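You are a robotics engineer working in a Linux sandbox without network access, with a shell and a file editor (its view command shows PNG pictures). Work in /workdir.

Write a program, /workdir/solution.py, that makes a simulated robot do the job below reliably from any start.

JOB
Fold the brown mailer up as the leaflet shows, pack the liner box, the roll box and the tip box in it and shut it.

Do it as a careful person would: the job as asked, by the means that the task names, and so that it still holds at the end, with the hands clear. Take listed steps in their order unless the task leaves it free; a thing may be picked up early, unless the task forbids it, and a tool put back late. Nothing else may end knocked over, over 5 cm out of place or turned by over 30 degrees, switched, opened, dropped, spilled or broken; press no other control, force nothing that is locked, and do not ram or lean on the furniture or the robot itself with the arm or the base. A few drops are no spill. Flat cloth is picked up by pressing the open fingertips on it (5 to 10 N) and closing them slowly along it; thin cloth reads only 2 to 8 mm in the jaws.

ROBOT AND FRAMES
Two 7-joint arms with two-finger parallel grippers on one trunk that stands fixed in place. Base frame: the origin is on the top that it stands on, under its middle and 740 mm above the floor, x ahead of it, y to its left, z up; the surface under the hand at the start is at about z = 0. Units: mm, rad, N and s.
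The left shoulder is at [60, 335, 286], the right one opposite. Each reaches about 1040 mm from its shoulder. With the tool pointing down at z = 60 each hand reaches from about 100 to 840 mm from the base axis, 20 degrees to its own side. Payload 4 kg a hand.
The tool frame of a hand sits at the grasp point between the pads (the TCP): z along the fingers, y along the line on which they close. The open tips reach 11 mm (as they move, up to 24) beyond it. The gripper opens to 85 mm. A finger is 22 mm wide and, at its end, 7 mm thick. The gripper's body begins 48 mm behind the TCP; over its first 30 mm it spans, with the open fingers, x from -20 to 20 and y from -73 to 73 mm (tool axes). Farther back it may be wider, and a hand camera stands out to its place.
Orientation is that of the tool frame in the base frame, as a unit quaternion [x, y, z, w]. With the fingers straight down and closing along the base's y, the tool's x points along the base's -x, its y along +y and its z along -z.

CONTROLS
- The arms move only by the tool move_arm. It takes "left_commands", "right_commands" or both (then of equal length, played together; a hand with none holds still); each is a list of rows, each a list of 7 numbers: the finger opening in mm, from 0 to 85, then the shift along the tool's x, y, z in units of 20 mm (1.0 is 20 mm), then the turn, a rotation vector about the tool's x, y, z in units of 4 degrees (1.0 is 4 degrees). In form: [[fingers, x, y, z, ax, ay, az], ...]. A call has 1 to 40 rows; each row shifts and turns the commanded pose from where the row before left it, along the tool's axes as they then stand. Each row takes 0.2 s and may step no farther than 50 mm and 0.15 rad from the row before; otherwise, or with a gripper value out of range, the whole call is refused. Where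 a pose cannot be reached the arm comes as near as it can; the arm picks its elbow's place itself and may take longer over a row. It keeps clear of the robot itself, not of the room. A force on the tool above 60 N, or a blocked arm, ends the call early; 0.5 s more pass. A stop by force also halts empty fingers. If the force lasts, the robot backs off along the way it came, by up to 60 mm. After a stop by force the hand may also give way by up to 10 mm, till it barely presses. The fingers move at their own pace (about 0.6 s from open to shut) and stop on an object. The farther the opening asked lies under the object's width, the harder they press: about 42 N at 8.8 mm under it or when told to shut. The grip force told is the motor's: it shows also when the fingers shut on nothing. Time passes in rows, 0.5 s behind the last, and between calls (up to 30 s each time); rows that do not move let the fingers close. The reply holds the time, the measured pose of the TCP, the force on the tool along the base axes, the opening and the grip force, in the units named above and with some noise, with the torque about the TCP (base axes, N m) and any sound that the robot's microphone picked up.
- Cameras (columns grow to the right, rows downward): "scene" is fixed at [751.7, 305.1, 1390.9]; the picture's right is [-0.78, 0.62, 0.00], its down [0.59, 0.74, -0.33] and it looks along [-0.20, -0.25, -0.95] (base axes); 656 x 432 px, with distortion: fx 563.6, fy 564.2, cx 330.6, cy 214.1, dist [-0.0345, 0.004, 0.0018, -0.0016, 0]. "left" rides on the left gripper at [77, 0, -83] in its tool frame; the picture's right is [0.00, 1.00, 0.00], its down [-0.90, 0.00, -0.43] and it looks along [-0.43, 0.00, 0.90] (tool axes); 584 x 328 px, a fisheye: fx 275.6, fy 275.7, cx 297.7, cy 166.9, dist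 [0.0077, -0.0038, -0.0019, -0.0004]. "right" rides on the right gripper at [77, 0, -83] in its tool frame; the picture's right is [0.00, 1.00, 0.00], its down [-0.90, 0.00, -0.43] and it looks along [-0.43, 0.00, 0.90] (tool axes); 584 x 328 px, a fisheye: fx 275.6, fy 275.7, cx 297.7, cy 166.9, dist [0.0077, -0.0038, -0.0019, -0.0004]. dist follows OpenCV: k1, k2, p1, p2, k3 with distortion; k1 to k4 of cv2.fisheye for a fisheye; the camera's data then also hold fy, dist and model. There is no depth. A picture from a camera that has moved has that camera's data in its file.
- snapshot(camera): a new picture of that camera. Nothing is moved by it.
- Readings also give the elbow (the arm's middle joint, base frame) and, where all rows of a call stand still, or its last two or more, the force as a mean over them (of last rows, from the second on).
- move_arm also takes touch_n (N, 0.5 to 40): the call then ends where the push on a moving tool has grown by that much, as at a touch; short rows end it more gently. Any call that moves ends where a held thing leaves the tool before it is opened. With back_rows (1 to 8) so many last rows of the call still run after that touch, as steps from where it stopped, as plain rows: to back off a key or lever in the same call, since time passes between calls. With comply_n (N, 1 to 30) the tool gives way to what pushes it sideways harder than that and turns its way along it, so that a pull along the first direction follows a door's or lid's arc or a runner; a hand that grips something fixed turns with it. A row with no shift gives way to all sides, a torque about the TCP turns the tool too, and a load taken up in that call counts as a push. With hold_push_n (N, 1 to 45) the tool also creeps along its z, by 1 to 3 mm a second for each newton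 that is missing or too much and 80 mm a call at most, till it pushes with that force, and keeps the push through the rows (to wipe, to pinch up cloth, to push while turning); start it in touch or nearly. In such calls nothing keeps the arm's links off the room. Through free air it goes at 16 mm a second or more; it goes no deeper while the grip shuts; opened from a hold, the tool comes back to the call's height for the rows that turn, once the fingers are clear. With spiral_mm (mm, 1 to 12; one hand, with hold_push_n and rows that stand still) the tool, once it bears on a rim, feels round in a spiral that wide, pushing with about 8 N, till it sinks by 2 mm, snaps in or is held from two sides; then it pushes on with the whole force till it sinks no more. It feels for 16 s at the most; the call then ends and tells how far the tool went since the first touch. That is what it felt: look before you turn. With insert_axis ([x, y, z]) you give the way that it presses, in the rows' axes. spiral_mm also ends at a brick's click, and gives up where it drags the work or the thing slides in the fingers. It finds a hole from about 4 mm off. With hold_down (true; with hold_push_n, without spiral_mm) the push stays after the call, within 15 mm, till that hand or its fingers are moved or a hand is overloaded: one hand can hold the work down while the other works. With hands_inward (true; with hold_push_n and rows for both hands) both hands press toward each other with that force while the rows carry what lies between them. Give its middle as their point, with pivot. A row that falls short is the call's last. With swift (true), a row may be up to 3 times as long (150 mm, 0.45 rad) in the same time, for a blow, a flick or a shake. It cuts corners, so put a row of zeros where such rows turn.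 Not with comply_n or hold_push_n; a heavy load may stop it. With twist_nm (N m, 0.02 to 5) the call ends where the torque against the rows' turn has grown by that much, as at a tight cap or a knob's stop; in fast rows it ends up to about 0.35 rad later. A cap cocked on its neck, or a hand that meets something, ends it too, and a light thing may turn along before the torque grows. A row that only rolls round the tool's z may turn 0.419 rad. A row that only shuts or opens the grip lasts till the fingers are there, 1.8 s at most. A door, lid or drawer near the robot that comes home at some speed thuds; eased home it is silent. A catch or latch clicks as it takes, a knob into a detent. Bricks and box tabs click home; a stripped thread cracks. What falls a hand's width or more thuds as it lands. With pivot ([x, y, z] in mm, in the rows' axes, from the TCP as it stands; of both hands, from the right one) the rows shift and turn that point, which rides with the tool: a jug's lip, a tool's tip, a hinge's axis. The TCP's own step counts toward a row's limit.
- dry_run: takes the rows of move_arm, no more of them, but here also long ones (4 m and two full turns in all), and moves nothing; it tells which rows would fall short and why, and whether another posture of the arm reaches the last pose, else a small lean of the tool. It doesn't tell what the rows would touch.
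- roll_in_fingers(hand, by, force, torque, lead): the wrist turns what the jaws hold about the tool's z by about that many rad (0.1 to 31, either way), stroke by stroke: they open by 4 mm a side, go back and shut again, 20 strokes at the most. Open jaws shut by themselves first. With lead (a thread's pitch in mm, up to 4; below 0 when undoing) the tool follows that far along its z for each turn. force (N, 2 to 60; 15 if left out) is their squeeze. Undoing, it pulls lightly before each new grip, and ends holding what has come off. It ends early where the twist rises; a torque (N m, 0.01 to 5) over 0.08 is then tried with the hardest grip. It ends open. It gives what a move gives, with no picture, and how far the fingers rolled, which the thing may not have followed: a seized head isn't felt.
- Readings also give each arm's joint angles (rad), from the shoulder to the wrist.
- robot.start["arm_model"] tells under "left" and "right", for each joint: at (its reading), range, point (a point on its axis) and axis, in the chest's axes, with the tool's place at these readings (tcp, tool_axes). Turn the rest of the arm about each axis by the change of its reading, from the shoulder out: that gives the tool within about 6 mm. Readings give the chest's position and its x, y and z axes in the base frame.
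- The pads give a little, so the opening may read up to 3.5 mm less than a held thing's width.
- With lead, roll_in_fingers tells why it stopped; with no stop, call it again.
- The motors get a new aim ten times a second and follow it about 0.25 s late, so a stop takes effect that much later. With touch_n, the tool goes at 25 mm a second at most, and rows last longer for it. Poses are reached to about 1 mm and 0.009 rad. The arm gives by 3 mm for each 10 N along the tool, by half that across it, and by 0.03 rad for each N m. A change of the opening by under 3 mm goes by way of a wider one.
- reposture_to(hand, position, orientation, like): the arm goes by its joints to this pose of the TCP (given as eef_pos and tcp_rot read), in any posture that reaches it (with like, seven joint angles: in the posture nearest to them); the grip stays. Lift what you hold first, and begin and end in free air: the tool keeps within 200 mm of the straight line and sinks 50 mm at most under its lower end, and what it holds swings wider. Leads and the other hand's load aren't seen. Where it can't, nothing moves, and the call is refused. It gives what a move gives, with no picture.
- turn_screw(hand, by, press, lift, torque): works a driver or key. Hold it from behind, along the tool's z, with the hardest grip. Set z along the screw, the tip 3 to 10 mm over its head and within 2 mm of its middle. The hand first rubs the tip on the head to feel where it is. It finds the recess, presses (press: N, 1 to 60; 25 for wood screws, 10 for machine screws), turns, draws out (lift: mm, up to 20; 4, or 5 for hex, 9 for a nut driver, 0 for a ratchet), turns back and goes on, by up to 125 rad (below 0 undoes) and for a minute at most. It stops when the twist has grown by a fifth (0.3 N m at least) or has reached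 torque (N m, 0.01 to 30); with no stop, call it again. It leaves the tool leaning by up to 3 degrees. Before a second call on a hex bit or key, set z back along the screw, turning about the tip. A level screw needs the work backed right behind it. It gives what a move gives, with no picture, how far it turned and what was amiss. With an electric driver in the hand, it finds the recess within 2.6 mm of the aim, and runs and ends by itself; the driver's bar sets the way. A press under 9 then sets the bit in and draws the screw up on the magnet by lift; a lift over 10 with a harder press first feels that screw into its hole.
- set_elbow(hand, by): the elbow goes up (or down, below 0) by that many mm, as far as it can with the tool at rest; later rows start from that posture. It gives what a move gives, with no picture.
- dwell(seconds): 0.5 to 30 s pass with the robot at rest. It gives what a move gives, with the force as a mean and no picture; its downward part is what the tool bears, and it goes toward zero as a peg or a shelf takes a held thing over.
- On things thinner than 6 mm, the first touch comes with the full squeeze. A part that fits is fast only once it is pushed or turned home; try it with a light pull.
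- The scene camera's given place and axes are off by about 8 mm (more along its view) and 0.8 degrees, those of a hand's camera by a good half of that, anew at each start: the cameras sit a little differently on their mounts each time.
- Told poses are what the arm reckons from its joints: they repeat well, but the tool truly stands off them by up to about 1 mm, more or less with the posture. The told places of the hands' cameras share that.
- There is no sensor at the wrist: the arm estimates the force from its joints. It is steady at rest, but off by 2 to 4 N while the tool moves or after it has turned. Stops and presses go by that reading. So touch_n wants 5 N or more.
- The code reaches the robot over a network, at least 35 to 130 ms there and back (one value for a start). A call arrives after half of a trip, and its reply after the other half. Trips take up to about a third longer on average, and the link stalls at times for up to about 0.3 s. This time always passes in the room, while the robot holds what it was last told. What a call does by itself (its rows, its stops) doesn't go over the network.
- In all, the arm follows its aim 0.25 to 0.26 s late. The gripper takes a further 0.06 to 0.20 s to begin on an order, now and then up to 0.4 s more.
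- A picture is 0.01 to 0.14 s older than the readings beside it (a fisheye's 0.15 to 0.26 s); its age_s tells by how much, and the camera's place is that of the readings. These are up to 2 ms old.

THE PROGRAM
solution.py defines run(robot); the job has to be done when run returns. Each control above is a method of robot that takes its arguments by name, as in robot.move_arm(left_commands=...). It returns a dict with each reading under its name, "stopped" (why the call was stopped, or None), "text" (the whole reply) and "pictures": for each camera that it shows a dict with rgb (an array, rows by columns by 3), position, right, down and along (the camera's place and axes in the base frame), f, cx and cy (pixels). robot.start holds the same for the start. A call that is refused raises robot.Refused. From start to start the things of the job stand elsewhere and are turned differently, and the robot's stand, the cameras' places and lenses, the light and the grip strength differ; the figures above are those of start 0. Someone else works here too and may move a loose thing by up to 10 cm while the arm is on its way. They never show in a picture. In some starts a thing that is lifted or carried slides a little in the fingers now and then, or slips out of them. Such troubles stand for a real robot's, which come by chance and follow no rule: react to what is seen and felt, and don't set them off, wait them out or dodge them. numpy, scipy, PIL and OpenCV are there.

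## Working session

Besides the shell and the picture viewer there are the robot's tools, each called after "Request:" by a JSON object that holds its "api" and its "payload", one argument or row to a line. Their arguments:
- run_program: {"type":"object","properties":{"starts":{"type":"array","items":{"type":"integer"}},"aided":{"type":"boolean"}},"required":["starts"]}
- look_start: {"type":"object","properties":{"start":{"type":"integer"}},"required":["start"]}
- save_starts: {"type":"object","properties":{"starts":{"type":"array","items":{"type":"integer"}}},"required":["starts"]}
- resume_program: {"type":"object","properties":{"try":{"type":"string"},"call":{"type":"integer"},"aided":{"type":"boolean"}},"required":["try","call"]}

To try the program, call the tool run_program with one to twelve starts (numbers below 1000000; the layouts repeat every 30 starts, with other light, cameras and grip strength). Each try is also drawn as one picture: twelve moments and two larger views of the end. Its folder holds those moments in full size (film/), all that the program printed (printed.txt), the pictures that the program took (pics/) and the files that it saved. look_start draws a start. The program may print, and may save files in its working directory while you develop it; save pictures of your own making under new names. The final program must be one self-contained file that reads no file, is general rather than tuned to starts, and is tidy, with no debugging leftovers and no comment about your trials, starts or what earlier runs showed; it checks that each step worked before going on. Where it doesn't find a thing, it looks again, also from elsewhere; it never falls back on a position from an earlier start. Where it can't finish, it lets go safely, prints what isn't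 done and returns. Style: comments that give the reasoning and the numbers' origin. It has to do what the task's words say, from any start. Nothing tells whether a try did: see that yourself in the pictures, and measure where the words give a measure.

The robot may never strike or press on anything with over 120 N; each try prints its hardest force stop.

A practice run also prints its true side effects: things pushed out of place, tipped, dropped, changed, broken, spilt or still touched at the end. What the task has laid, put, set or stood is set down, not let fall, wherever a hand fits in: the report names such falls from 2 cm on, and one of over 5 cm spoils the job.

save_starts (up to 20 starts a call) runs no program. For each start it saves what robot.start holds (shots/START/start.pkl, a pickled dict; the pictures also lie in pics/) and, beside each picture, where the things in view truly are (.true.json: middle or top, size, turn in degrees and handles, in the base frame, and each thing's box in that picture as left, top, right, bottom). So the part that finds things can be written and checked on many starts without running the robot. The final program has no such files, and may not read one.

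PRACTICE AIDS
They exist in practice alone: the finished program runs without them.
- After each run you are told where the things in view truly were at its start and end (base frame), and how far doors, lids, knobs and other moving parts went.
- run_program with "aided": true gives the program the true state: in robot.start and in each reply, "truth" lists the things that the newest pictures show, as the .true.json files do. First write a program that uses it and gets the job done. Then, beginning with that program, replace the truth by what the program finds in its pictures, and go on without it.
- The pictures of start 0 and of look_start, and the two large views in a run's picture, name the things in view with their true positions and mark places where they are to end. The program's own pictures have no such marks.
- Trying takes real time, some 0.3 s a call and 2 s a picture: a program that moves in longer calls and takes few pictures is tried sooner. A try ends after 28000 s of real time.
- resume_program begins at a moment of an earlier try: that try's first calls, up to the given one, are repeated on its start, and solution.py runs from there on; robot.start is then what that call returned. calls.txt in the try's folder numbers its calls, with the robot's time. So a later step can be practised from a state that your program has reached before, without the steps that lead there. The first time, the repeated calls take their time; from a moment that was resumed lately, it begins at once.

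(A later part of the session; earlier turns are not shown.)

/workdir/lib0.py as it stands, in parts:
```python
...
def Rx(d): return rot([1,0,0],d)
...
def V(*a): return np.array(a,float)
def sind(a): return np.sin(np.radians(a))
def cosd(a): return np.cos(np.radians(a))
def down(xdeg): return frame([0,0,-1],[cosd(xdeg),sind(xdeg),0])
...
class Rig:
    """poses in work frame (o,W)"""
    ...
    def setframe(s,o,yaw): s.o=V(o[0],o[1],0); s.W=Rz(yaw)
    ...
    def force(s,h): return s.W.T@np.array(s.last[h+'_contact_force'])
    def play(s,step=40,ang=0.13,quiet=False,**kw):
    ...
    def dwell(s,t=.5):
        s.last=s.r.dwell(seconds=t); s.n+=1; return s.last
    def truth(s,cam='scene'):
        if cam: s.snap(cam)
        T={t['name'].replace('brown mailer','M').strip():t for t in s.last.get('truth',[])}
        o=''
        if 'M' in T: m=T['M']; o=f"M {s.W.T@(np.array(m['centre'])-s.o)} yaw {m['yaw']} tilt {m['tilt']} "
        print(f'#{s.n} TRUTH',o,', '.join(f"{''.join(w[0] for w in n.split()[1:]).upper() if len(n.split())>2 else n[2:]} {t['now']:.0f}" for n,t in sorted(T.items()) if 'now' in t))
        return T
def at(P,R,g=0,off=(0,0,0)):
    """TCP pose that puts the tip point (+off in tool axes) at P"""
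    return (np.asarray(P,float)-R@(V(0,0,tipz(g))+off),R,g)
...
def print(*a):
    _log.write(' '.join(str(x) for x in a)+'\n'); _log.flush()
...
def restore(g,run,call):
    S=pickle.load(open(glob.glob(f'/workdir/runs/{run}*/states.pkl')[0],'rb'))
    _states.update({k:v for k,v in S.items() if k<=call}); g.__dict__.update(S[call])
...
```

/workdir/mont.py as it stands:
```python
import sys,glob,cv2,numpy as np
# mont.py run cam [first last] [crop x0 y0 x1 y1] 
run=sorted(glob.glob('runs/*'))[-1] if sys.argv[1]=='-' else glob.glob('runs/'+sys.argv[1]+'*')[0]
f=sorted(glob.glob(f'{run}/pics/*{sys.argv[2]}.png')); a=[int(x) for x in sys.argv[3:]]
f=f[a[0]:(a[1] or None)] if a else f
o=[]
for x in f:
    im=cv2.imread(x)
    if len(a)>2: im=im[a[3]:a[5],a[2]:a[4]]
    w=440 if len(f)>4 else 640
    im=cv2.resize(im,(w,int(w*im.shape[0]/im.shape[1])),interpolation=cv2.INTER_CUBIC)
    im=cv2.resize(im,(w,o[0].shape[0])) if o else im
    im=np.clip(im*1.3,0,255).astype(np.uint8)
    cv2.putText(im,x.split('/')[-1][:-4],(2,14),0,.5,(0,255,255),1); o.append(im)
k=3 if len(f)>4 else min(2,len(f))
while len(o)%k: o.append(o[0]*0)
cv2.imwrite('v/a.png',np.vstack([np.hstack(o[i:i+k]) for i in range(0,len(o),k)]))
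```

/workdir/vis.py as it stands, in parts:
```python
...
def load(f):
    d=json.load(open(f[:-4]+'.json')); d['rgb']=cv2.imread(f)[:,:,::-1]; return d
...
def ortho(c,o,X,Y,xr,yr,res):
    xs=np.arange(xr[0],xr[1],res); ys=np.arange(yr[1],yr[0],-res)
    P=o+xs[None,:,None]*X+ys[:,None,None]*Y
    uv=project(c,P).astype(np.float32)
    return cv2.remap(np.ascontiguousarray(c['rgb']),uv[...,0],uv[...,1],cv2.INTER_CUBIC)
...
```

Request:
{"api": "run_program", "payload": {
  "starts": [4],
  "aided": true
}}

```text
start 4: the program ran to its end; ended at 283 s after 32 calls; force stops 0; side effects: none; picture: runs/013_start4/film.png
truly, at the start (base frame, mm): brown mailer middle [393.0, -9.0, 2.0], turned 168.0 degrees; liner box middle [49.0, 141.0, 8.0], turned 178.0 degrees; brown mailer inside top [392.0, -13.0, 3.0], turned 168.0 degrees; roll box middle [219.0, 239.0, 8.0], turned 96.0 degrees; tip box middle [663.0, -253.0, 8.0], turned 125.0 degrees; brown mailer left lid wing middle [464.0, -216.0, 2.0], turned to 0.0 degrees (shut 90.0, open 0.0); brown mailer lid middle [353.0, -192.0, 2.0], turned to -0.0 degrees (shut 90.0, open 0.0); brown mailer left back ear middle [492.0, -126.0, 2.0], turned to 0.0 degrees (shut 90.0, open 0.0); brown mailer back wall middle [373.0, -102.0, 2.0], turned to -0.0 degrees (shut 90.0, open 0.0); brown mailer front wall middle [413.0, 83.0, 2.0], turned to 0.0 degrees (shut 90.0, open 0.0); brown mailer right front ear middle [294.0, 108.0, 2.0], turned to -0.0 degrees (shut 90.0, open 0.0); brown mailer tuck flap middle [334.0, -279.0, 2.0], turned to -0.0 degrees (shut 90.0, open 0.0); brown mailer left outer wall middle [524.0, -38.0, 2.0], turned to -0.0 degrees (shut 90.0, open 0.0); brown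 mailer right lid wing middle [242.0, -168.0, 2.0], turned to 0.0 degrees (shut 90.0, open 0.0); brown mailer left wall top middle [562.0, -46.0, 2.0], turned to 0.0 degrees (shut 90.0, open 0.0); brown mailer left front ear middle [531.0, 56.0, 2.0], turned to -0.0 degrees (shut 90.0, open 0.0)
truly, at the end (base frame, mm): brown mailer middle [393.0, -9.0, 2.0], turned 168.0 degrees; liner box middle [49.0, 141.0, 8.0], turned 178.0 degrees; brown mailer inside top [392.0, -13.0, 3.0], turned 168.0 degrees; roll box middle [219.0, 239.0, 8.0], turned 96.0 degrees; tip box middle [663.0, -253.0, 8.0], turned 125.0 degrees; brown mailer back wall middle [373.0, -102.0, 2.0], turned to 0.0 degrees (shut 90.0, open 0.0); brown mailer front wall middle [413.0, 83.0, 2.0], turned to 0.2 degrees (shut 90.0, open 0.0); brown mailer right back ear middle [255.0, -74.0, 2.0], turned to 0.0 degrees (shut 90.0, open 0.0); brown mailer right front ear middle [295.0, 108.0, 2.0], turned to 0.0 degrees (shut 90.0, open 0.0); brown mailer right outer wall middle [262.0, 20.0, 2.0], turned to 0.0 degrees (shut 90.0, open 0.0); brown mailer lid middle [353.0, -192.0, 2.0], turned to -0.0 degrees (shut 90.0, open 0.0); brown mailer right lid wing middle [242.0, -168.0, 2.0], turned to 0.0 degrees (shut 90.0, open 0.0); brown mailer right wall top middle [224.0, 28.0, 2.0], turned to -0.0 degrees (shut 90.0, open 0.0); brown mailer left back ear middle [492.0, -126.0, 2.0], turned to 0.0 degrees (shut 90.0, open 0.0); brown mailer left front ear middle [532.0, 56.0, 2.0], turned to 0.0 degrees (shut 90.0, open 0.0); brown mailer left outer wall middle [524.0, -38.0, 2.0], turned to 0.0 degrees (shut 90.0, open 0.0)
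truly, parts that move: brown mailer left lid wing turns from 90 (shut) to 0 (open) degrees: 0 at the start, 0 to 0 on the way, 0 at the end; brown mailer lid turns from 90 (shut) to 0 (open) degrees: -0 at the start, -0 to -0 on the way, -0 at the end; brown mailer left back ear turns from 90 (shut) to 0 (open) degrees: 0 at the start, 0 to 0 on the way, 0 at the end; brown mailer back wall turns from 90 (shut) to 0 (open) degrees: -0 at the start, -0 to -0 on the way, 0 at the end; brown mailer front wall turns from 90 (shut) to 0 (open) degrees: 0 at the start, 0 to 0.2 on the way, 0.2 at the end; brown mailer right front ear turns from 90 (shut) to 0 (open) degrees: -0 at the start, -0 to -0 on the way, 0 at the end; brown mailer tuck flap turns from 90 (shut) to 0 (open) degrees: -0 at the start, -0 to -0 on the way, -0 at the end; brown mailer left outer wall turns from 90 (shut) to 0 (open) degrees: -0 at the start, -0 to -0 on the way, 0 at the end
```

```bash
cd /workdir; ./lg
```

```text
#3 r cmd [30. -35.4 7.6] err [-0.5 -0.9 11.2] rot [-0.8 0.2 0.4] F [5.3 1.1 21.1] gap 81.9 9.3 
 TEXT ['stopped in row 12 (right hand): the held thing left the tool; the commanded pose is now the measured one']
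#4 l cmd [30. -116.7 71.9] err [1.8 -23.1 -34.9] rot [-2.7 -0.8 0.6] F [2.1 -2.4 -2.2] gap 0.0 32.2 stopped in row 12 (right hand): the held thing left the tool; the commanded pose is now the measured one
#4 TRUTH M [0. 0. 2.] yaw 168.0,
#5 l cmd [30. -153.8 28.5] err [-0.1 -0.1 -0.3] rot [0.2 0.2 0. ] F [1.3 -0.4 0.4] gap 0.0 32.2 
#5 TRUTH M [0. 0. 2.] yaw 168.0,
#6 l cmd [30. -90.2 72.7] err [0.8 -0. -0.4] rot [0.4 -0. 0. ] F [1.3 -1.9 -1.4] gap 0.0 32.0 
#6 TRUTH M [0. 0. 2.] yaw 168.0,
#7 l cmd [30. -154.9 44.7] err [0.8 -0.1 -0.2] rot [0.7 0.1 0. ] F [1.2 -0.9 -1.4] gap 0.0 32.4 
#7 TRUTH M [0. 0. 2.] yaw 168.0,
#9 r cmd [30. 59.6 10.6] err [-0.6 -0.4 9.3] rot [-2.3 0.6 0.4] F [4.2 -3.3 -0.9] gap 80.8 0.0 
#10 l cmd [30. -53. 67.2] err [0.2 -0.1 0. ] rot [0.5 0.1 0. ] F [2.8 -2.8 -1.4] gap 0.0 32.0 
#10 TRUTH M [0. 0. 2.] yaw 168.0,
#11 TRUTH M [0. 0. 2.] yaw 168.0,
#12 l cmd [30. -53. 67.2] err [0.2 -0.1 0. ] rot [0.5 0. 0. ] F [1.9 -1.5 -1.2] gap 0.0 31.7 
#12 TRUTH M [0. 0. 2.] yaw 168.0,
#13 TRUTH M [0. 0. 2.] yaw 168.0,
#14 l cmd [30. -53. 67.2] err [0.4 -0. 0.4] rot [0.5 0. 0. ] F [2.5 -1.6 -1. ] gap 0.0 32.4 
#14 TRUTH M [0. 0. 2.] yaw 168.0,
F [2.9 -1.2 -0.3]
#16 TRUTH M [0. 0. 2.] yaw 168.0,
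#17 l cmd [30. -53. 67.2] err [0.6 0.5 0.8] rot [0.5 0.1 -0.1] F [1.9 -2.9 -0.8] gap 0.0 31.9 
#17 TRUTH M [0. 0. 2.] yaw 168.0,
F [2.3 -1.1 -1.1]
F [2. -1.9 -1.9]
F [1.1 -1.5 -1.2]
#21 TRUTH M [0. 0. 2.] yaw 168.0,
#22 l cmd [30. -38. 55.3] err [0.3 0.7 0.2] rot [0.5 0. 0. ] F [2.6 -0.3 -1. ] gap 0.0 32.3 
#22 TRUTH M [0. 0. 2.] yaw 168.0,
#23 TRUTH M [0. 0. 2.] yaw 168.0,
#24 l cmd [30. -28. 39.] err [1. 0.4 0.7] rot [0.5 0.1 0. ] F [1.8 -1.8 -1.1] gap 0.0 32.0 
#24 TRUTH M [0. 0. 2.] yaw 168.0,
#25 TRUTH M [0. 0. 2.] yaw 168.0,
#26 l cmd [30. -24.5 25.1] err [0.3 0.7 3.5] rot [0.4 0.1 0. ] F [3.7 -4.5 7.4] gap 0.0 29.9 
#26 TRUTH M [0. 0. 2.] yaw 168.0,
#27 TRUTH M [0. 0. 2.] yaw 168.0,
#28 l cmd [30. -24.8 10.7] err [0.8 0.5 18. ] rot [0.5 0.5 -0.2] F [9.3 -8.1 41.7] gap 0.0 29.5 
#28 TRUTH M [0. 0. 2.] yaw 168.0,
#29 TRUTH M [0. 0. 2.] yaw 168.0,
#30 TRUTH M [0. 0. 2.] yaw 168.0,
#31 TRUTH M [0. 0. 2.] yaw 168.0,
#32 TRUTH M [0. 0. 2.] yaw 168.0,
```

```bash
cd /workdir; cat > solution.py <<'E'
exec(open('/workdir/lib0.py').read())
def run(robot):
    g=Rig(robot); g.setframe((433,-4),167); g.g['right']=80; g.g['left']=0; g.n=12
    RH=Rx(-45)@down(-90); RL=down(90)
    g.p['right']=g.o+g.W@V(30,-33.9,7.6); g.R['right']=g.W@RH
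    P=lambda y,z,t=0: at((30,y,z),Rx(t)@RL,0,(11,0,0))
    def arc(a,r=55): return P(-59-r*cosd(a)-1.5*sind(a),r*sind(a)+1.5-1.5*cosd(a),25)
    g.play(right=[at((30,-35,25),RH,80,(-11,0,0)),at((30,50,25),RH,0,(-11,0,0))])
    g.play(right=[at((30,50,-4),RH,0,(-11,0,0))]*3,step=5)
    for a,w in ((120,0),(120,0),(120,30),(120,90),(140,0),(160,0),(175,0),(190,0)):
        g.play(left=[arc(b) for b in np.linspace(30,a,12)]+[arc(a)]*2); g.truth(None)
        for i in range(w//30): g.dwell(30); print('F',g.force('left'))
        g.play(left=[arc(b) for b in np.linspace(a,20,10)],quiet=True); g.truth(None)
    for i in range(3): g.dwell(30); g.truth(None)
E
```

```text
(no output)
```

Request:
{"api": "resume_program", "payload": {
  "try": "011_start16",
  "call": 12,
  "aided": true
}}

```text
start 16: the program ran to its end; ended at 294 s after 25 calls; force stops 2, the hardest at 67 N; side effects: parcel is still touched; parcel front is still touched; picture: runs/014_start16/film.png
truly, at the start (base frame, mm): brown mailer middle [433.0, -4.0, 2.0], turned 167.0 degrees; liner box middle [147.0, 247.0, 8.0], turned 6.0 degrees; brown mailer inside top [432.0, -8.0, 3.0], turned 167.0 degrees; roll box middle [136.0, 10.0, 8.0], turned -66.0 degrees; tip box middle [685.0, -275.0, 8.0], turned -131.0 degrees; brown mailer lid middle [392.0, -187.0, 2.0], turned to -0.0 degrees (shut 90.0, open 0.0); brown mailer left lid wing middle [502.0, -212.0, 2.0], turned to 0.0 degrees (shut 90.0, open 0.0); brown mailer back wall middle [412.0, -96.0, 2.0], turned to -0.0 degrees (shut 90.0, open 0.0); brown mailer front wall middle [454.0, 88.0, 2.0], turned to 0.0 degrees (shut 90.0, open 0.0); brown mailer tuck flap middle [372.0, -274.0, 2.0], turned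 to -0.0 degrees (shut 90.0, open 0.0); brown mailer left back ear middle [531.0, -122.0, 2.0], turned to 0.0 degrees (shut 90.0, open 0.0); brown mailer left front ear middle [572.0, 60.0, 2.0], turned to -0.0 degrees (shut 90.0, open 0.0); brown mailer right lid wing middle [281.0, -162.0, 2.0], turned to 0.0 degrees (shut 90.0, open 0.0); brown mailer right front ear middle [336.0, 114.0, 2.0], turned to -0.0 degrees (shut 90.0, open 0.0); brown mailer right back ear middle [294.0, -68.0, 2.0], turned to 0.0 degrees (shut 90.0, open 0.0); brown mailer left outer wall middle [564.0, -34.0, 2.0], turned to -0.0 degrees (shut 90.0, open 0.0)
truly, at the end (base frame, mm): brown mailer middle [434.0, -7.0, 2.0], turned 167.0 degrees; liner box middle [147.0, 247.0, 8.0], turned 6.0 degrees; brown mailer inside top [433.0, -11.0, 3.0], turned 167.0 degrees; roll box middle [136.0, 10.0, 8.0], turned -66.0 degrees; tip box middle [685.0, -275.0, 8.0], turned -131.0 degrees; brown mailer front wall middle [440.0, 18.0, 15.0], turned to 157.3 degrees (shut 90.0, open 0.0); brown mailer back wall middle [413.0, -100.0, 2.0], turned to 0.0 degrees (shut 90.0, open 0.0); brown mailer right front ear middle [339.0, 52.0, 37.0], turned to -66.6 degrees (shut 90.0, open 0.0); brown mailer right back ear middle [295.0, -71.0, 2.0], turned to 0.0 degrees (shut 90.0, open 0.0); brown mailer right outer wall middle [303.0, 23.0, 2.0], turned to 0.0 degrees (shut 90.0, open 0.0); brown mailer left front ear middle [545.0, 5.0, 37.0], turned to -66.6 degrees (shut 90.0, open 0.0); brown mailer lid middle [392.0, -190.0, 2.0], turned to -0.0 degrees (shut 90.0, open 0.0); brown mailer right wall top middle [265.0, 31.0, 2.0], turned to -0.0 degrees (shut 90.0, open 0.0); brown mailer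 right lid wing middle [281.0, -165.0, 2.0], turned to 0.0 degrees (shut 90.0, open 0.0); brown mailer left back ear middle [531.0, -125.0, 2.0], turned to 0.0 degrees (shut 90.0, open 0.0); brown mailer left outer wall middle [564.0, -37.0, 2.0], turned to 0.0 degrees (shut 90.0, open 0.0)
truly, parts that move: brown mailer lid turns from 90 (shut) to 0 (open) degrees: -0 at the start, -0 to -0 on the way, -0 at the end; brown mailer left lid wing turns from 90 (shut) to 0 (open) degrees: 0 at the start, 0 to 0 on the way, 0 at the end; brown mailer back wall turns from 90 (shut) to 0 (open) degrees: -0 at the start, -0 to 0.2 on the way, 0 at the end; brown mailer front wall turns from 90 (shut) to 0 (open) degrees: 0 at the start, 0 to 161.4 on the way, 157.3 at the end; brown mailer tuck flap turns from 90 (shut) to 0 (open) degrees: -0 at the start, -0 to -0 on the way, -0 at the end; brown mailer left back ear turns from 90 (shut) to 0 (open) degrees: 0 at the start, 0 to 0 on the way, 0 at the end; brown mailer left front ear turns from 90 (shut) to 0 (open) degrees: -0 at the start, -77.6 to -0 on the way, -66.6 at the end; brown mailer right lid wing turns from 90 (shut) to 0 (open) degrees: 0 at the start, 0 to 0 on the way, 0 at the end
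```

```bash
cd /workdir; ./lg
```

```text
#13 r cmd [30. 59.3 49.9] err [-0.2 -0.3 0.2] rot [-0. 0.1 -0.2] F [-1.9 2.8 3.9] gap 0.0 23.1 
#14 r cmd [30. 59.3 20.9] err [-0. -0.6 6.2] rot [-0.5 0.3 -0.1] F [-0.8 4.8 16.1] gap 0.0 19.3 
#15 l cmd [30. -53. 67.2] err [-0.5 -0.4 0.7] rot [-0.2 0.1 0.3] F [-1.4 -2.1 1.3] gap 0.0 18.8 
#15 TRUTH M [0. 0. 2.] yaw 167.0, FW 118,
#16 TRUTH M [0. 0. 2.] yaw 167.0, FW 60,
#17 l cmd [30. -53. 67.2] err [-0.8 0.2 0.3] rot [-0. 0.2 0.2] F [-0.1 -2. 3.7] gap 0.0 18.9 
#17 TRUTH M [0. 0. 2.] yaw 167.0, FW 120,
#18 TRUTH M [0. 0. 2.] yaw 167.0, FW 64,
#19 l cmd [30. -53. 67.2] err [-0.7 0.1 1. ] rot [-0. 0.2 0.2] F [-1.2 -0.2 1.3] gap 0.0 19.2 
#19 TRUTH M [0. 0. 2.] yaw 167.0, FW 119,
F [-1.3 -0.1 1.3]
#21 TRUTH M [0. 0. 2.] yaw 167.0, FW 70,
#22 l cmd [30. -53. 67.2] err [-1. 0.2 0.5] rot [0. 0.3 0.2] F [-3.2 -0.6 1.9] gap 0.0 19.2 
#22 TRUTH M [0. 0. 2.] yaw 167.0, FW 119,
F [-2.2 -0.3 1.9]
F [-1.8 -0.8 1.8]
F [-1.4 -0.7 1.7]
#26 TRUTH M [0. 0. 2.] yaw 167.0, FW 70,
#27 l cmd [30. -38. 55.3] err [-0.6 -0.3 1.4] rot [0.1 0.1 0.2] F [0.2 -2.4 6.3] gap 0.0 18.6 
#27 TRUTH M [0. 0. 2.] yaw 167.0, FW 138, LFE -6, RFE -6,
#28 TRUTH M [0. 0. 2.] yaw 167.0, FW 75, LFE -1, RFE -1,
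#29 l cmd [30. -28. 39.] err [-0.7 -2.4 7.4] rot [0.2 0.3 0. ] F [3.2 -9. 18.6] gap 0.0 19.2 
#29 TRUTH M [0. 0. 2.] yaw 167.0, FW 151, LFE -40, RFE -40,
#30 TRUTH M [0. 0. 2.] yaw 167.0, FW 82, LFE -23, RFE -23,
#31 l cmd [30. -24.5 25.1] err [-0.8 -2.4 14.2] rot [-0.5 0.2 0.2] F [6.9 -8.9 36.3] gap 0.0 19.0 
#31 TRUTH M [-0.2 1. 2. ] yaw 167.0, FW 161, LFE -78, RFE -78,
#32 TRUTH M [-0.2 1. 2. ] yaw 167.0, FW 88, LFE -37, RFE -37,
 TEXT ['stops so far: 1, the hardest at 65 N', 'stopped in row 13 (left hand): the force on the tool passed its limit at 65 N (the readings are from after the stop); the commanded pose is now the measured one']
#33 l cmd [30. -24.8 10.7] err [-1.4 -1.8 31.5] rot [-0.6 0.5 0.2] F [-0. -2.5 12.5] gap 0.0 18.7 stopped in row 13 (left hand): the force on the tool passed its limit at 65 N (the readings are from after the stop); the commanded pose is now the measured one
#33 TRUTH M [-1.4 1.7 2. ] yaw 167.0, FW 157, LFE -64, RFE -64,
#34 TRUTH M [-1.6 2.7 2. ] yaw 167.0, FW 157, LFE -66, RFE -66,
#35 TRUTH M [-1.6 2.7 2. ] yaw 167.0, FW 157, LFE -67, RFE -67,
#36 TRUTH M [-1.6 2.7 2. ] yaw 167.0, FW 157, LFE -67, RFE -67,
#37 TRUTH M [-1.6 2.7 2. ] yaw 167.0, FW 157, LFE -67, RFE -67,
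```

```bash
cd /workdir
python3 -c "
from vis import *
o=[]
for i in range(30):
    xr,yr=(-450,700),(-80,820)
    im=ortho(load(f'shots/{i}/pics/000_scene.png'),np.zeros(3),np.array([0,-1.,0]),np.array([1.,0,0]),xr,yr,3.6)
    im=np.clip(im*(140/np.median(im[100:180,80:200])),0,255).astype(np.uint8)
    cv2.putText(im,str(i),(3,15),0,.6,(255,255,0),2)
    f=lambda x,y:(int((-y-xr[0])/3.6),int((yr[1]-x)/3.6))
    for x in range(0,900,200):
        for y in range(-600,500,200): cv2.drawMarker(im,f(x,y),(255,0,0),0,5)
    cx,cy=375,-70
    for a,b,c,d in[(-59,-98,59,98),(-59,-246,59,246),(-309,-87,130,87)]: cv2.rectangle(im,f(cx+a,cy+b),f(cx+c,cy+d),(0,0,255),1)
    o.append(im[:,:,::-1])
cv2.imwrite('v/a.png',np.vstack([np.hstack(o[i:i+5]) for i in range(0,30,5)]))
"
```

```text
(no output)
```

View /workdir/v/a.png

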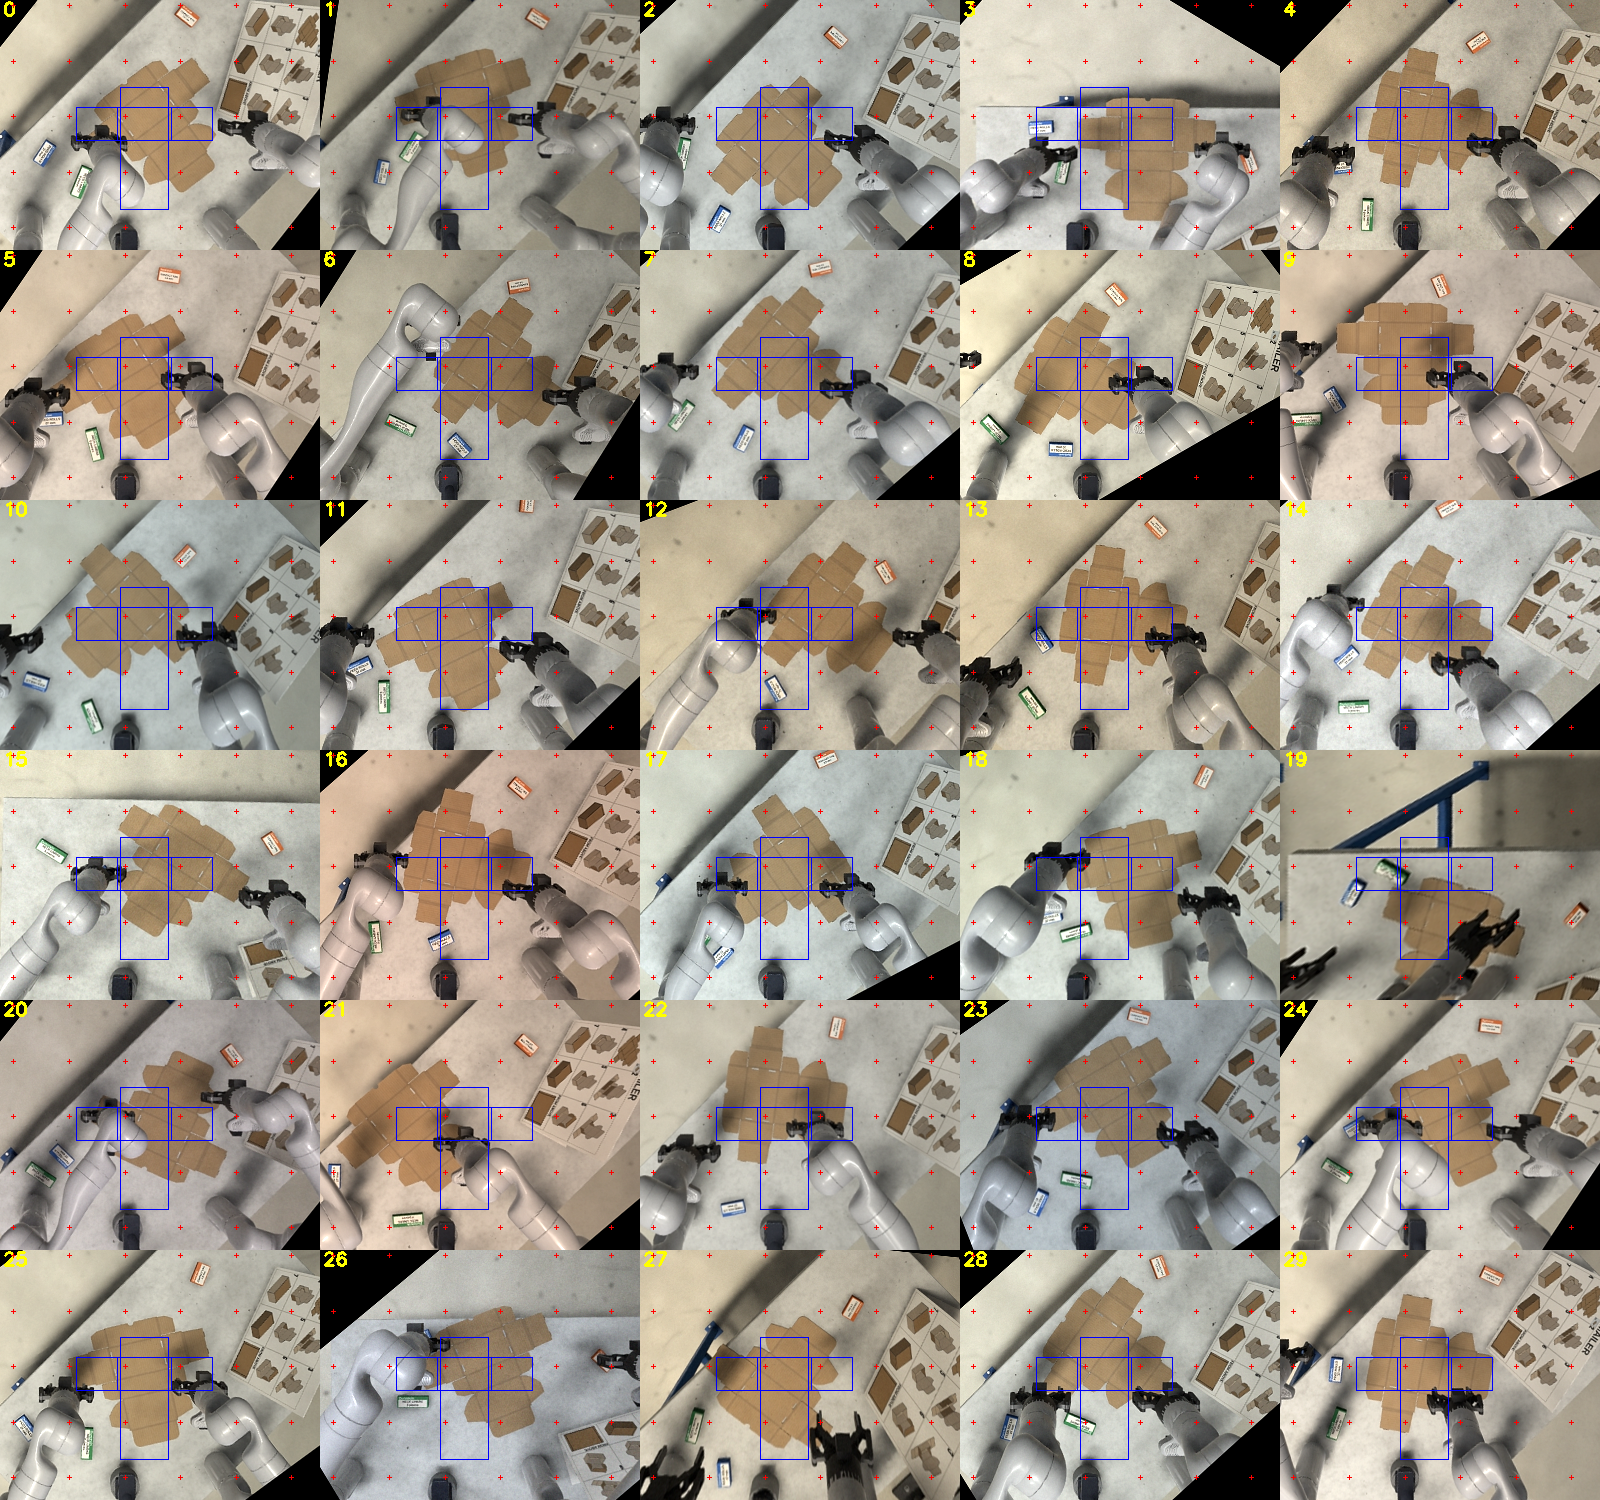

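```bash
cd /workdir && cat lib0.py && cat solution.py && cat vis.py && cat mont.py && cat lg && ls runs
```

```text
import numpy as np, cv2, json, time
from scipy.spatial.transform import Rotation as Rot
np.set_printoptions(precision=1,suppress=True,linewidth=200)
H=('left','right')
def unit(v): v=np.asarray(v,float); return v/np.linalg.norm(v)
def frame(z,x):
    z=unit(z); x=np.asarray(x,float); x=unit(x-z*(x@z)); return np.column_stack([x,np.cross(z,x),z])
def rot(axis,deg): return Rot.from_rotvec(unit(axis)*np.radians(deg)).as_matrix()
def Rx(d): return rot([1,0,0],d)
def Ry(d): return rot([0,1,0],d)
def Rz(d): return rot([0,0,1],d)
def V(*a): return np.array(a,float)
def sind(a): return np.sin(np.radians(a))
def cosd(a): return np.cos(np.radians(a))
def down(xdeg): return frame([0,0,-1],[cosd(xdeg),sind(xdeg),0])
def tipz(g):
    return float(np.interp(g,[0,10,20,30,40,50,60,70,80,85],[24.2,24.1,23.6,22.8,21.7,20.1,18.1,15.6,12.5,10.8]))
class Rig:
    """poses in work frame (o,W)"""
    def __init__(s,robot):
        s.r=robot; s.last=robot.start; s.o=np.zeros(3); s.W=np.eye(3); s.p={}; s.R={}; s.g={}; s.n=0
        for h in H: s.sync(h); s.g[h]=min(85,max(0,robot.start[h+'_finger_gap']))
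    def sync(s,h):
        s.p[h]=np.array(s.last[h+'_eef_pos']); s.R[h]=Rot.from_quat(s.last[h+'_tcp_rot']).as_matrix()
    def setframe(s,o,yaw): s.o=V(o[0],o[1],0); s.W=Rz(yaw)
    def cmd(s,h): return s.W.T@(s.p[h]-s.o), s.W.T@s.R[h], s.g[h]
    def meas(s,h): return s.W.T@(np.array(s.last[h+'_eef_pos'])-s.o), s.W.T@Rot.from_quat(s.last[h+'_tcp_rot']).as_matrix()
    def force(s,h): return s.W.T@np.array(s.last[h+'_contact_force'])
    def play(s,step=40,ang=0.13,quiet=False,**kw):
        paths={h:kw.pop(h) for h in H if h in kw}
        n=max(len(v) for v in paths.values()); rows={h:[] for h in paths}
        for i in range(n):
            seg={};m=1
            for h,v in paths.items():
                p,R,g=v[min(i,len(v)-1)]; p=s.o+s.W@p; R=s.W@R
                rv=Rot.from_matrix(s.R[h].T@R).as_rotvec(); seg[h]=(p,R,g,rv)
                m=max(m,int(np.ceil(max(np.linalg.norm(p-s.p[h])/step,np.linalg.norm(rv)/ang))))
            for h,(p,R,g,rv) in seg.items():
                Rc=s.R[h]
                for k in range(m):
                    gg=s.g[h]+(g-s.g[h])*(k+1)/m
                    rows[h].append([float(a) for a in [gg,*(Rc.T@(p-s.p[h])/m/20),*(np.degrees(rv/m)/4)]])
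                    Rc=Rc@Rot.from_rotvec(rv/m).as_matrix()
                s.p[h],s.R[h],s.g[h]=p,R,g
        N=len(rows[h])
        for i in range(0,N,40):
            s.last=s.r.move_arm(**{h+'_commands':r[i:i+40] for h,r in rows.items()},**kw); s.n+=1
            extra=[l for l in s.last['text'].split('\n') if not l.startswith(('t:','left_','right_','chest','left joints','right joints'))]
            if extra and not quiet: print('   TEXT',extra)
            if s.last['stopped']: break
        for h in paths:
            p,R=s.meas(h); pc,Rc,g=s.cmd(h)
            if not quiet: print(f'#{s.n} {h[0]} cmd',pc,'err',p-pc,'rot',np.degrees(Rot.from_matrix(R@Rc.T).as_rotvec()),'F',s.force(h),'gap',s.last[h+'_finger_gap'],s.last[h+'_grip_force'],s.last['stopped'] or '')
            if s.last['stopped'] or 'hold_push_n' in kw: s.sync(h)
        return s.last
    def snap(s,cam='scene'):
        s.last=s.r.snapshot(camera=cam); s.n+=1; return s.last
    def dwell(s,t=.5):
        s.last=s.r.dwell(seconds=t); s.n+=1; return s.last
    def truth(s,cam='scene'):
        if cam: s.snap(cam)
        T={t['name'].replace('brown mailer','M').strip():t for t in s.last.get('truth',[])}
        o=''
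        if 'M' in T: m=T['M']; o=f"M {s.W.T@(np.array(m['centre'])-s.o)} yaw {m['yaw']} tilt {m['tilt']} "
        print(f'#{s.n} TRUTH',o,', '.join(f"{''.join(w[0] for w in n.split()[1:]).upper() if len(n.split())>2 else n[2:]} {t['now']:.0f}" for n,t in sorted(T.items()) if 'now' in t))
        return T
def at(P,R,g=0,off=(0,0,0)):
    """TCP pose that puts the tip point (+off in tool axes) at P"""
    return (np.asarray(P,float)-R@(V(0,0,tipz(g))+off),R,g)
_log=open('log.txt','w')
def print(*a):
    _log.write(' '.join(str(x) for x in a)+'\n'); _log.flush()
def frame_from_truth(g):
    T={t['name']:t for t in g.last['truth']}; m=T['brown mailer']
    g.setframe(m['centre'][:2],m['yaw']); g.yaw=m['yaw']
import pickle,glob
class Spy:
    def __init__(s,r,g): s.r=r; s.g=g; s.Refused=r.Refused; s.start=r.start
    def __getattr__(s,k): return getattr(s.r,k)
_states={}
def save(g):
    _states[g.n]={k:pickle.loads(pickle.dumps(v)) for k,v in g.__dict__.items() if k not in('r','last')}
    pickle.dump(_states,open('states.pkl','wb'))
def restore(g,run,call):
    S=pickle.load(open(glob.glob(f'/workdir/runs/{run}*/states.pkl')[0],'rb'))
    _states.update({k:v for k,v in S.items() if k<=call}); g.__dict__.update(S[call])
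for _n in('play','snap','dwell'):
    def _w(f):
        def h(s,*a,**k):
            r=f(s,*a,**k); save(s); return r
        return h
    setattr(Rig,_n,_w(getattr(Rig,_n)))
exec(open('/workdir/lib0.py').read())
def run(robot):
    g=Rig(robot); g.setframe((433,-4),167); g.g['right']=80; g.g['left']=0; g.n=12
    RH=Rx(-45)@down(-90); RL=down(90)
    g.p['right']=g.o+g.W@V(30,-33.9,7.6); g.R['right']=g.W@RH
    P=lambda y,z,t=0: at((30,y,z),Rx(t)@RL,0,(11,0,0))
    def arc(a,r=55): return P(-59-r*cosd(a)-1.5*sind(a),r*sind(a)+1.5-1.5*cosd(a),25)
    g.play(right=[at((30,-35,25),RH,80,(-11,0,0)),at((30,50,25),RH,0,(-11,0,0))])
    g.play(right=[at((30,50,-4),RH,0,(-11,0,0))]*3,step=5)
    for a,w in ((120,0),(120,0),(120,30),(120,90),(140,0),(160,0),(175,0),(190,0)):
        g.play(left=[arc(b) for b in np.linspace(30,a,12)]+[arc(a)]*2); g.truth(None)
        for i in range(w//30): g.dwell(30); print('F',g.force('left'))
        g.play(left=[arc(b) for b in np.linspace(a,20,10)],quiet=True); g.truth(None)
    for i in range(3): g.dwell(30); g.truth(None)
import numpy as np, cv2, json, glob
def load(f):
    d=json.load(open(f[:-4]+'.json')); d['rgb']=cv2.imread(f)[:,:,::-1]; return d
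def project(c,P):
    P=np.asarray(P,float); A=np.array([c['right'],c['down'],c['along']]); q=(P-np.array(c['position']))@A.T
    k=c['dist']
    if c['model']=='fisheye':
        r=np.hypot(q[...,0],q[...,1])+1e-9; t=np.arctan2(r,q[...,2]); t2=t*t
        s=t*(1+t2*(k[0]+t2*(k[1]+t2*(k[2]+t2*k[3]))))/r
        x,y=q[...,0]*s,q[...,1]*s
    else:
        a,b=q[...,0]/q[...,2],q[...,1]/q[...,2]; r2=a*a+b*b; s=1+r2*(k[0]+r2*(k[1]+r2*k[4]))
        x=a*s+2*k[2]*a*b+k[3]*(r2+2*a*a); y=b*s+k[2]*(r2+2*b*b)+2*k[3]*a*b
    return np.stack([c['cx']+c['f']*x,c['cy']+c['fy']*y],-1)
def ortho(c,o,X,Y,xr,yr,res):
    xs=np.arange(xr[0],xr[1],res); ys=np.arange(yr[1],yr[0],-res)
    P=o+xs[None,:,None]*X+ys[:,None,None]*Y
    uv=project(c,P).astype(np.float32)
    return cv2.remap(np.ascontiguousarray(c['rgb']),uv[...,0],uv[...,1],cv2.INTER_CUBIC)
def grid(im,xr,yr,res,st=10):
    im=im.copy(); ov=im.copy()
    for x in range(int(np.ceil(xr[0]/st)*st),xr[1],st):
        u=int(round((x-xr[0])/res)); cv2.line(ov,(u,0),(u,im.shape[0]),(0,255,255) if x%50==0 else (255,255,255),1)
    for y in range(int(np.ceil(yr[0]/st)*st),yr[1],st):
        v=int(round((yr[1]-y)/res)); cv2.line(ov,(0,v),(im.shape[1],v),(0,255,255) if y%50==0 else (255,255,255),1)
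    im=cv2.addWeighted(im,.8,ov,.2,0)
    for x in range(int(np.ceil(xr[0]/50)*50),xr[1],50): cv2.putText(im,str(x),(int((x-xr[0])/res),12),0,.45,(255,255,0),1)
    for y in range(int(np.ceil(yr[0]/50)*50),yr[1],50): cv2.putText(im,str(y),(0,int((yr[1]-y)/res)),0,.45,(255,255,0),1)
    return im
import sys,glob,cv2,numpy as np
# mont.py run cam [first last] [crop x0 y0 x1 y1] 
run=sorted(glob.glob('runs/*'))[-1] if sys.argv[1]=='-' else glob.glob('runs/'+sys.argv[1]+'*')[0]
f=sorted(glob.glob(f'{run}/pics/*{sys.argv[2]}.png')); a=[int(x) for x in sys.argv[3:]]
f=f[a[0]:(a[1] or None)] if a else f
o=[]
for x in f:
    im=cv2.imread(x)
    if len(a)>2: im=im[a[3]:a[5],a[2]:a[4]]
    w=440 if len(f)>4 else 640
    im=cv2.resize(im,(w,int(w*im.shape[0]/im.shape[1])),interpolation=cv2.INTER_CUBIC)
    im=cv2.resize(im,(w,o[0].shape[0])) if o else im
    im=np.clip(im*1.3,0,255).astype(np.uint8)
    cv2.putText(im,x.split('/')[-1][:-4],(2,14),0,.5,(0,255,255),1); o.append(im)
k=3 if len(f)>4 else min(2,len(f))
while len(o)%k: o.append(o[0]*0)
cv2.imwrite('v/a.png',np.vstack([np.hstack(o[i:i+k]) for i in range(0,len(o),k)]))
#!/bin/bash
cat $(ls -d /workdir/runs/* | tail -1)/log.txt | sed -E 's/ +/ /g; s/\[ /[/g; s/,? [A-Za-z]+ -?0(,|$)/\1/g; s/,? [A-Za-z]+ -?0(,|$)/\1/g; s/,? [A-Za-z]+ -?0(,|$)/\1/g; s/,,+/,/g'
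003_start0
004_start0
005_start0
006_start0
007_start0
008_start16
009_start16
010_start16
011_start16
012_start16
013_start4
014_start16
```

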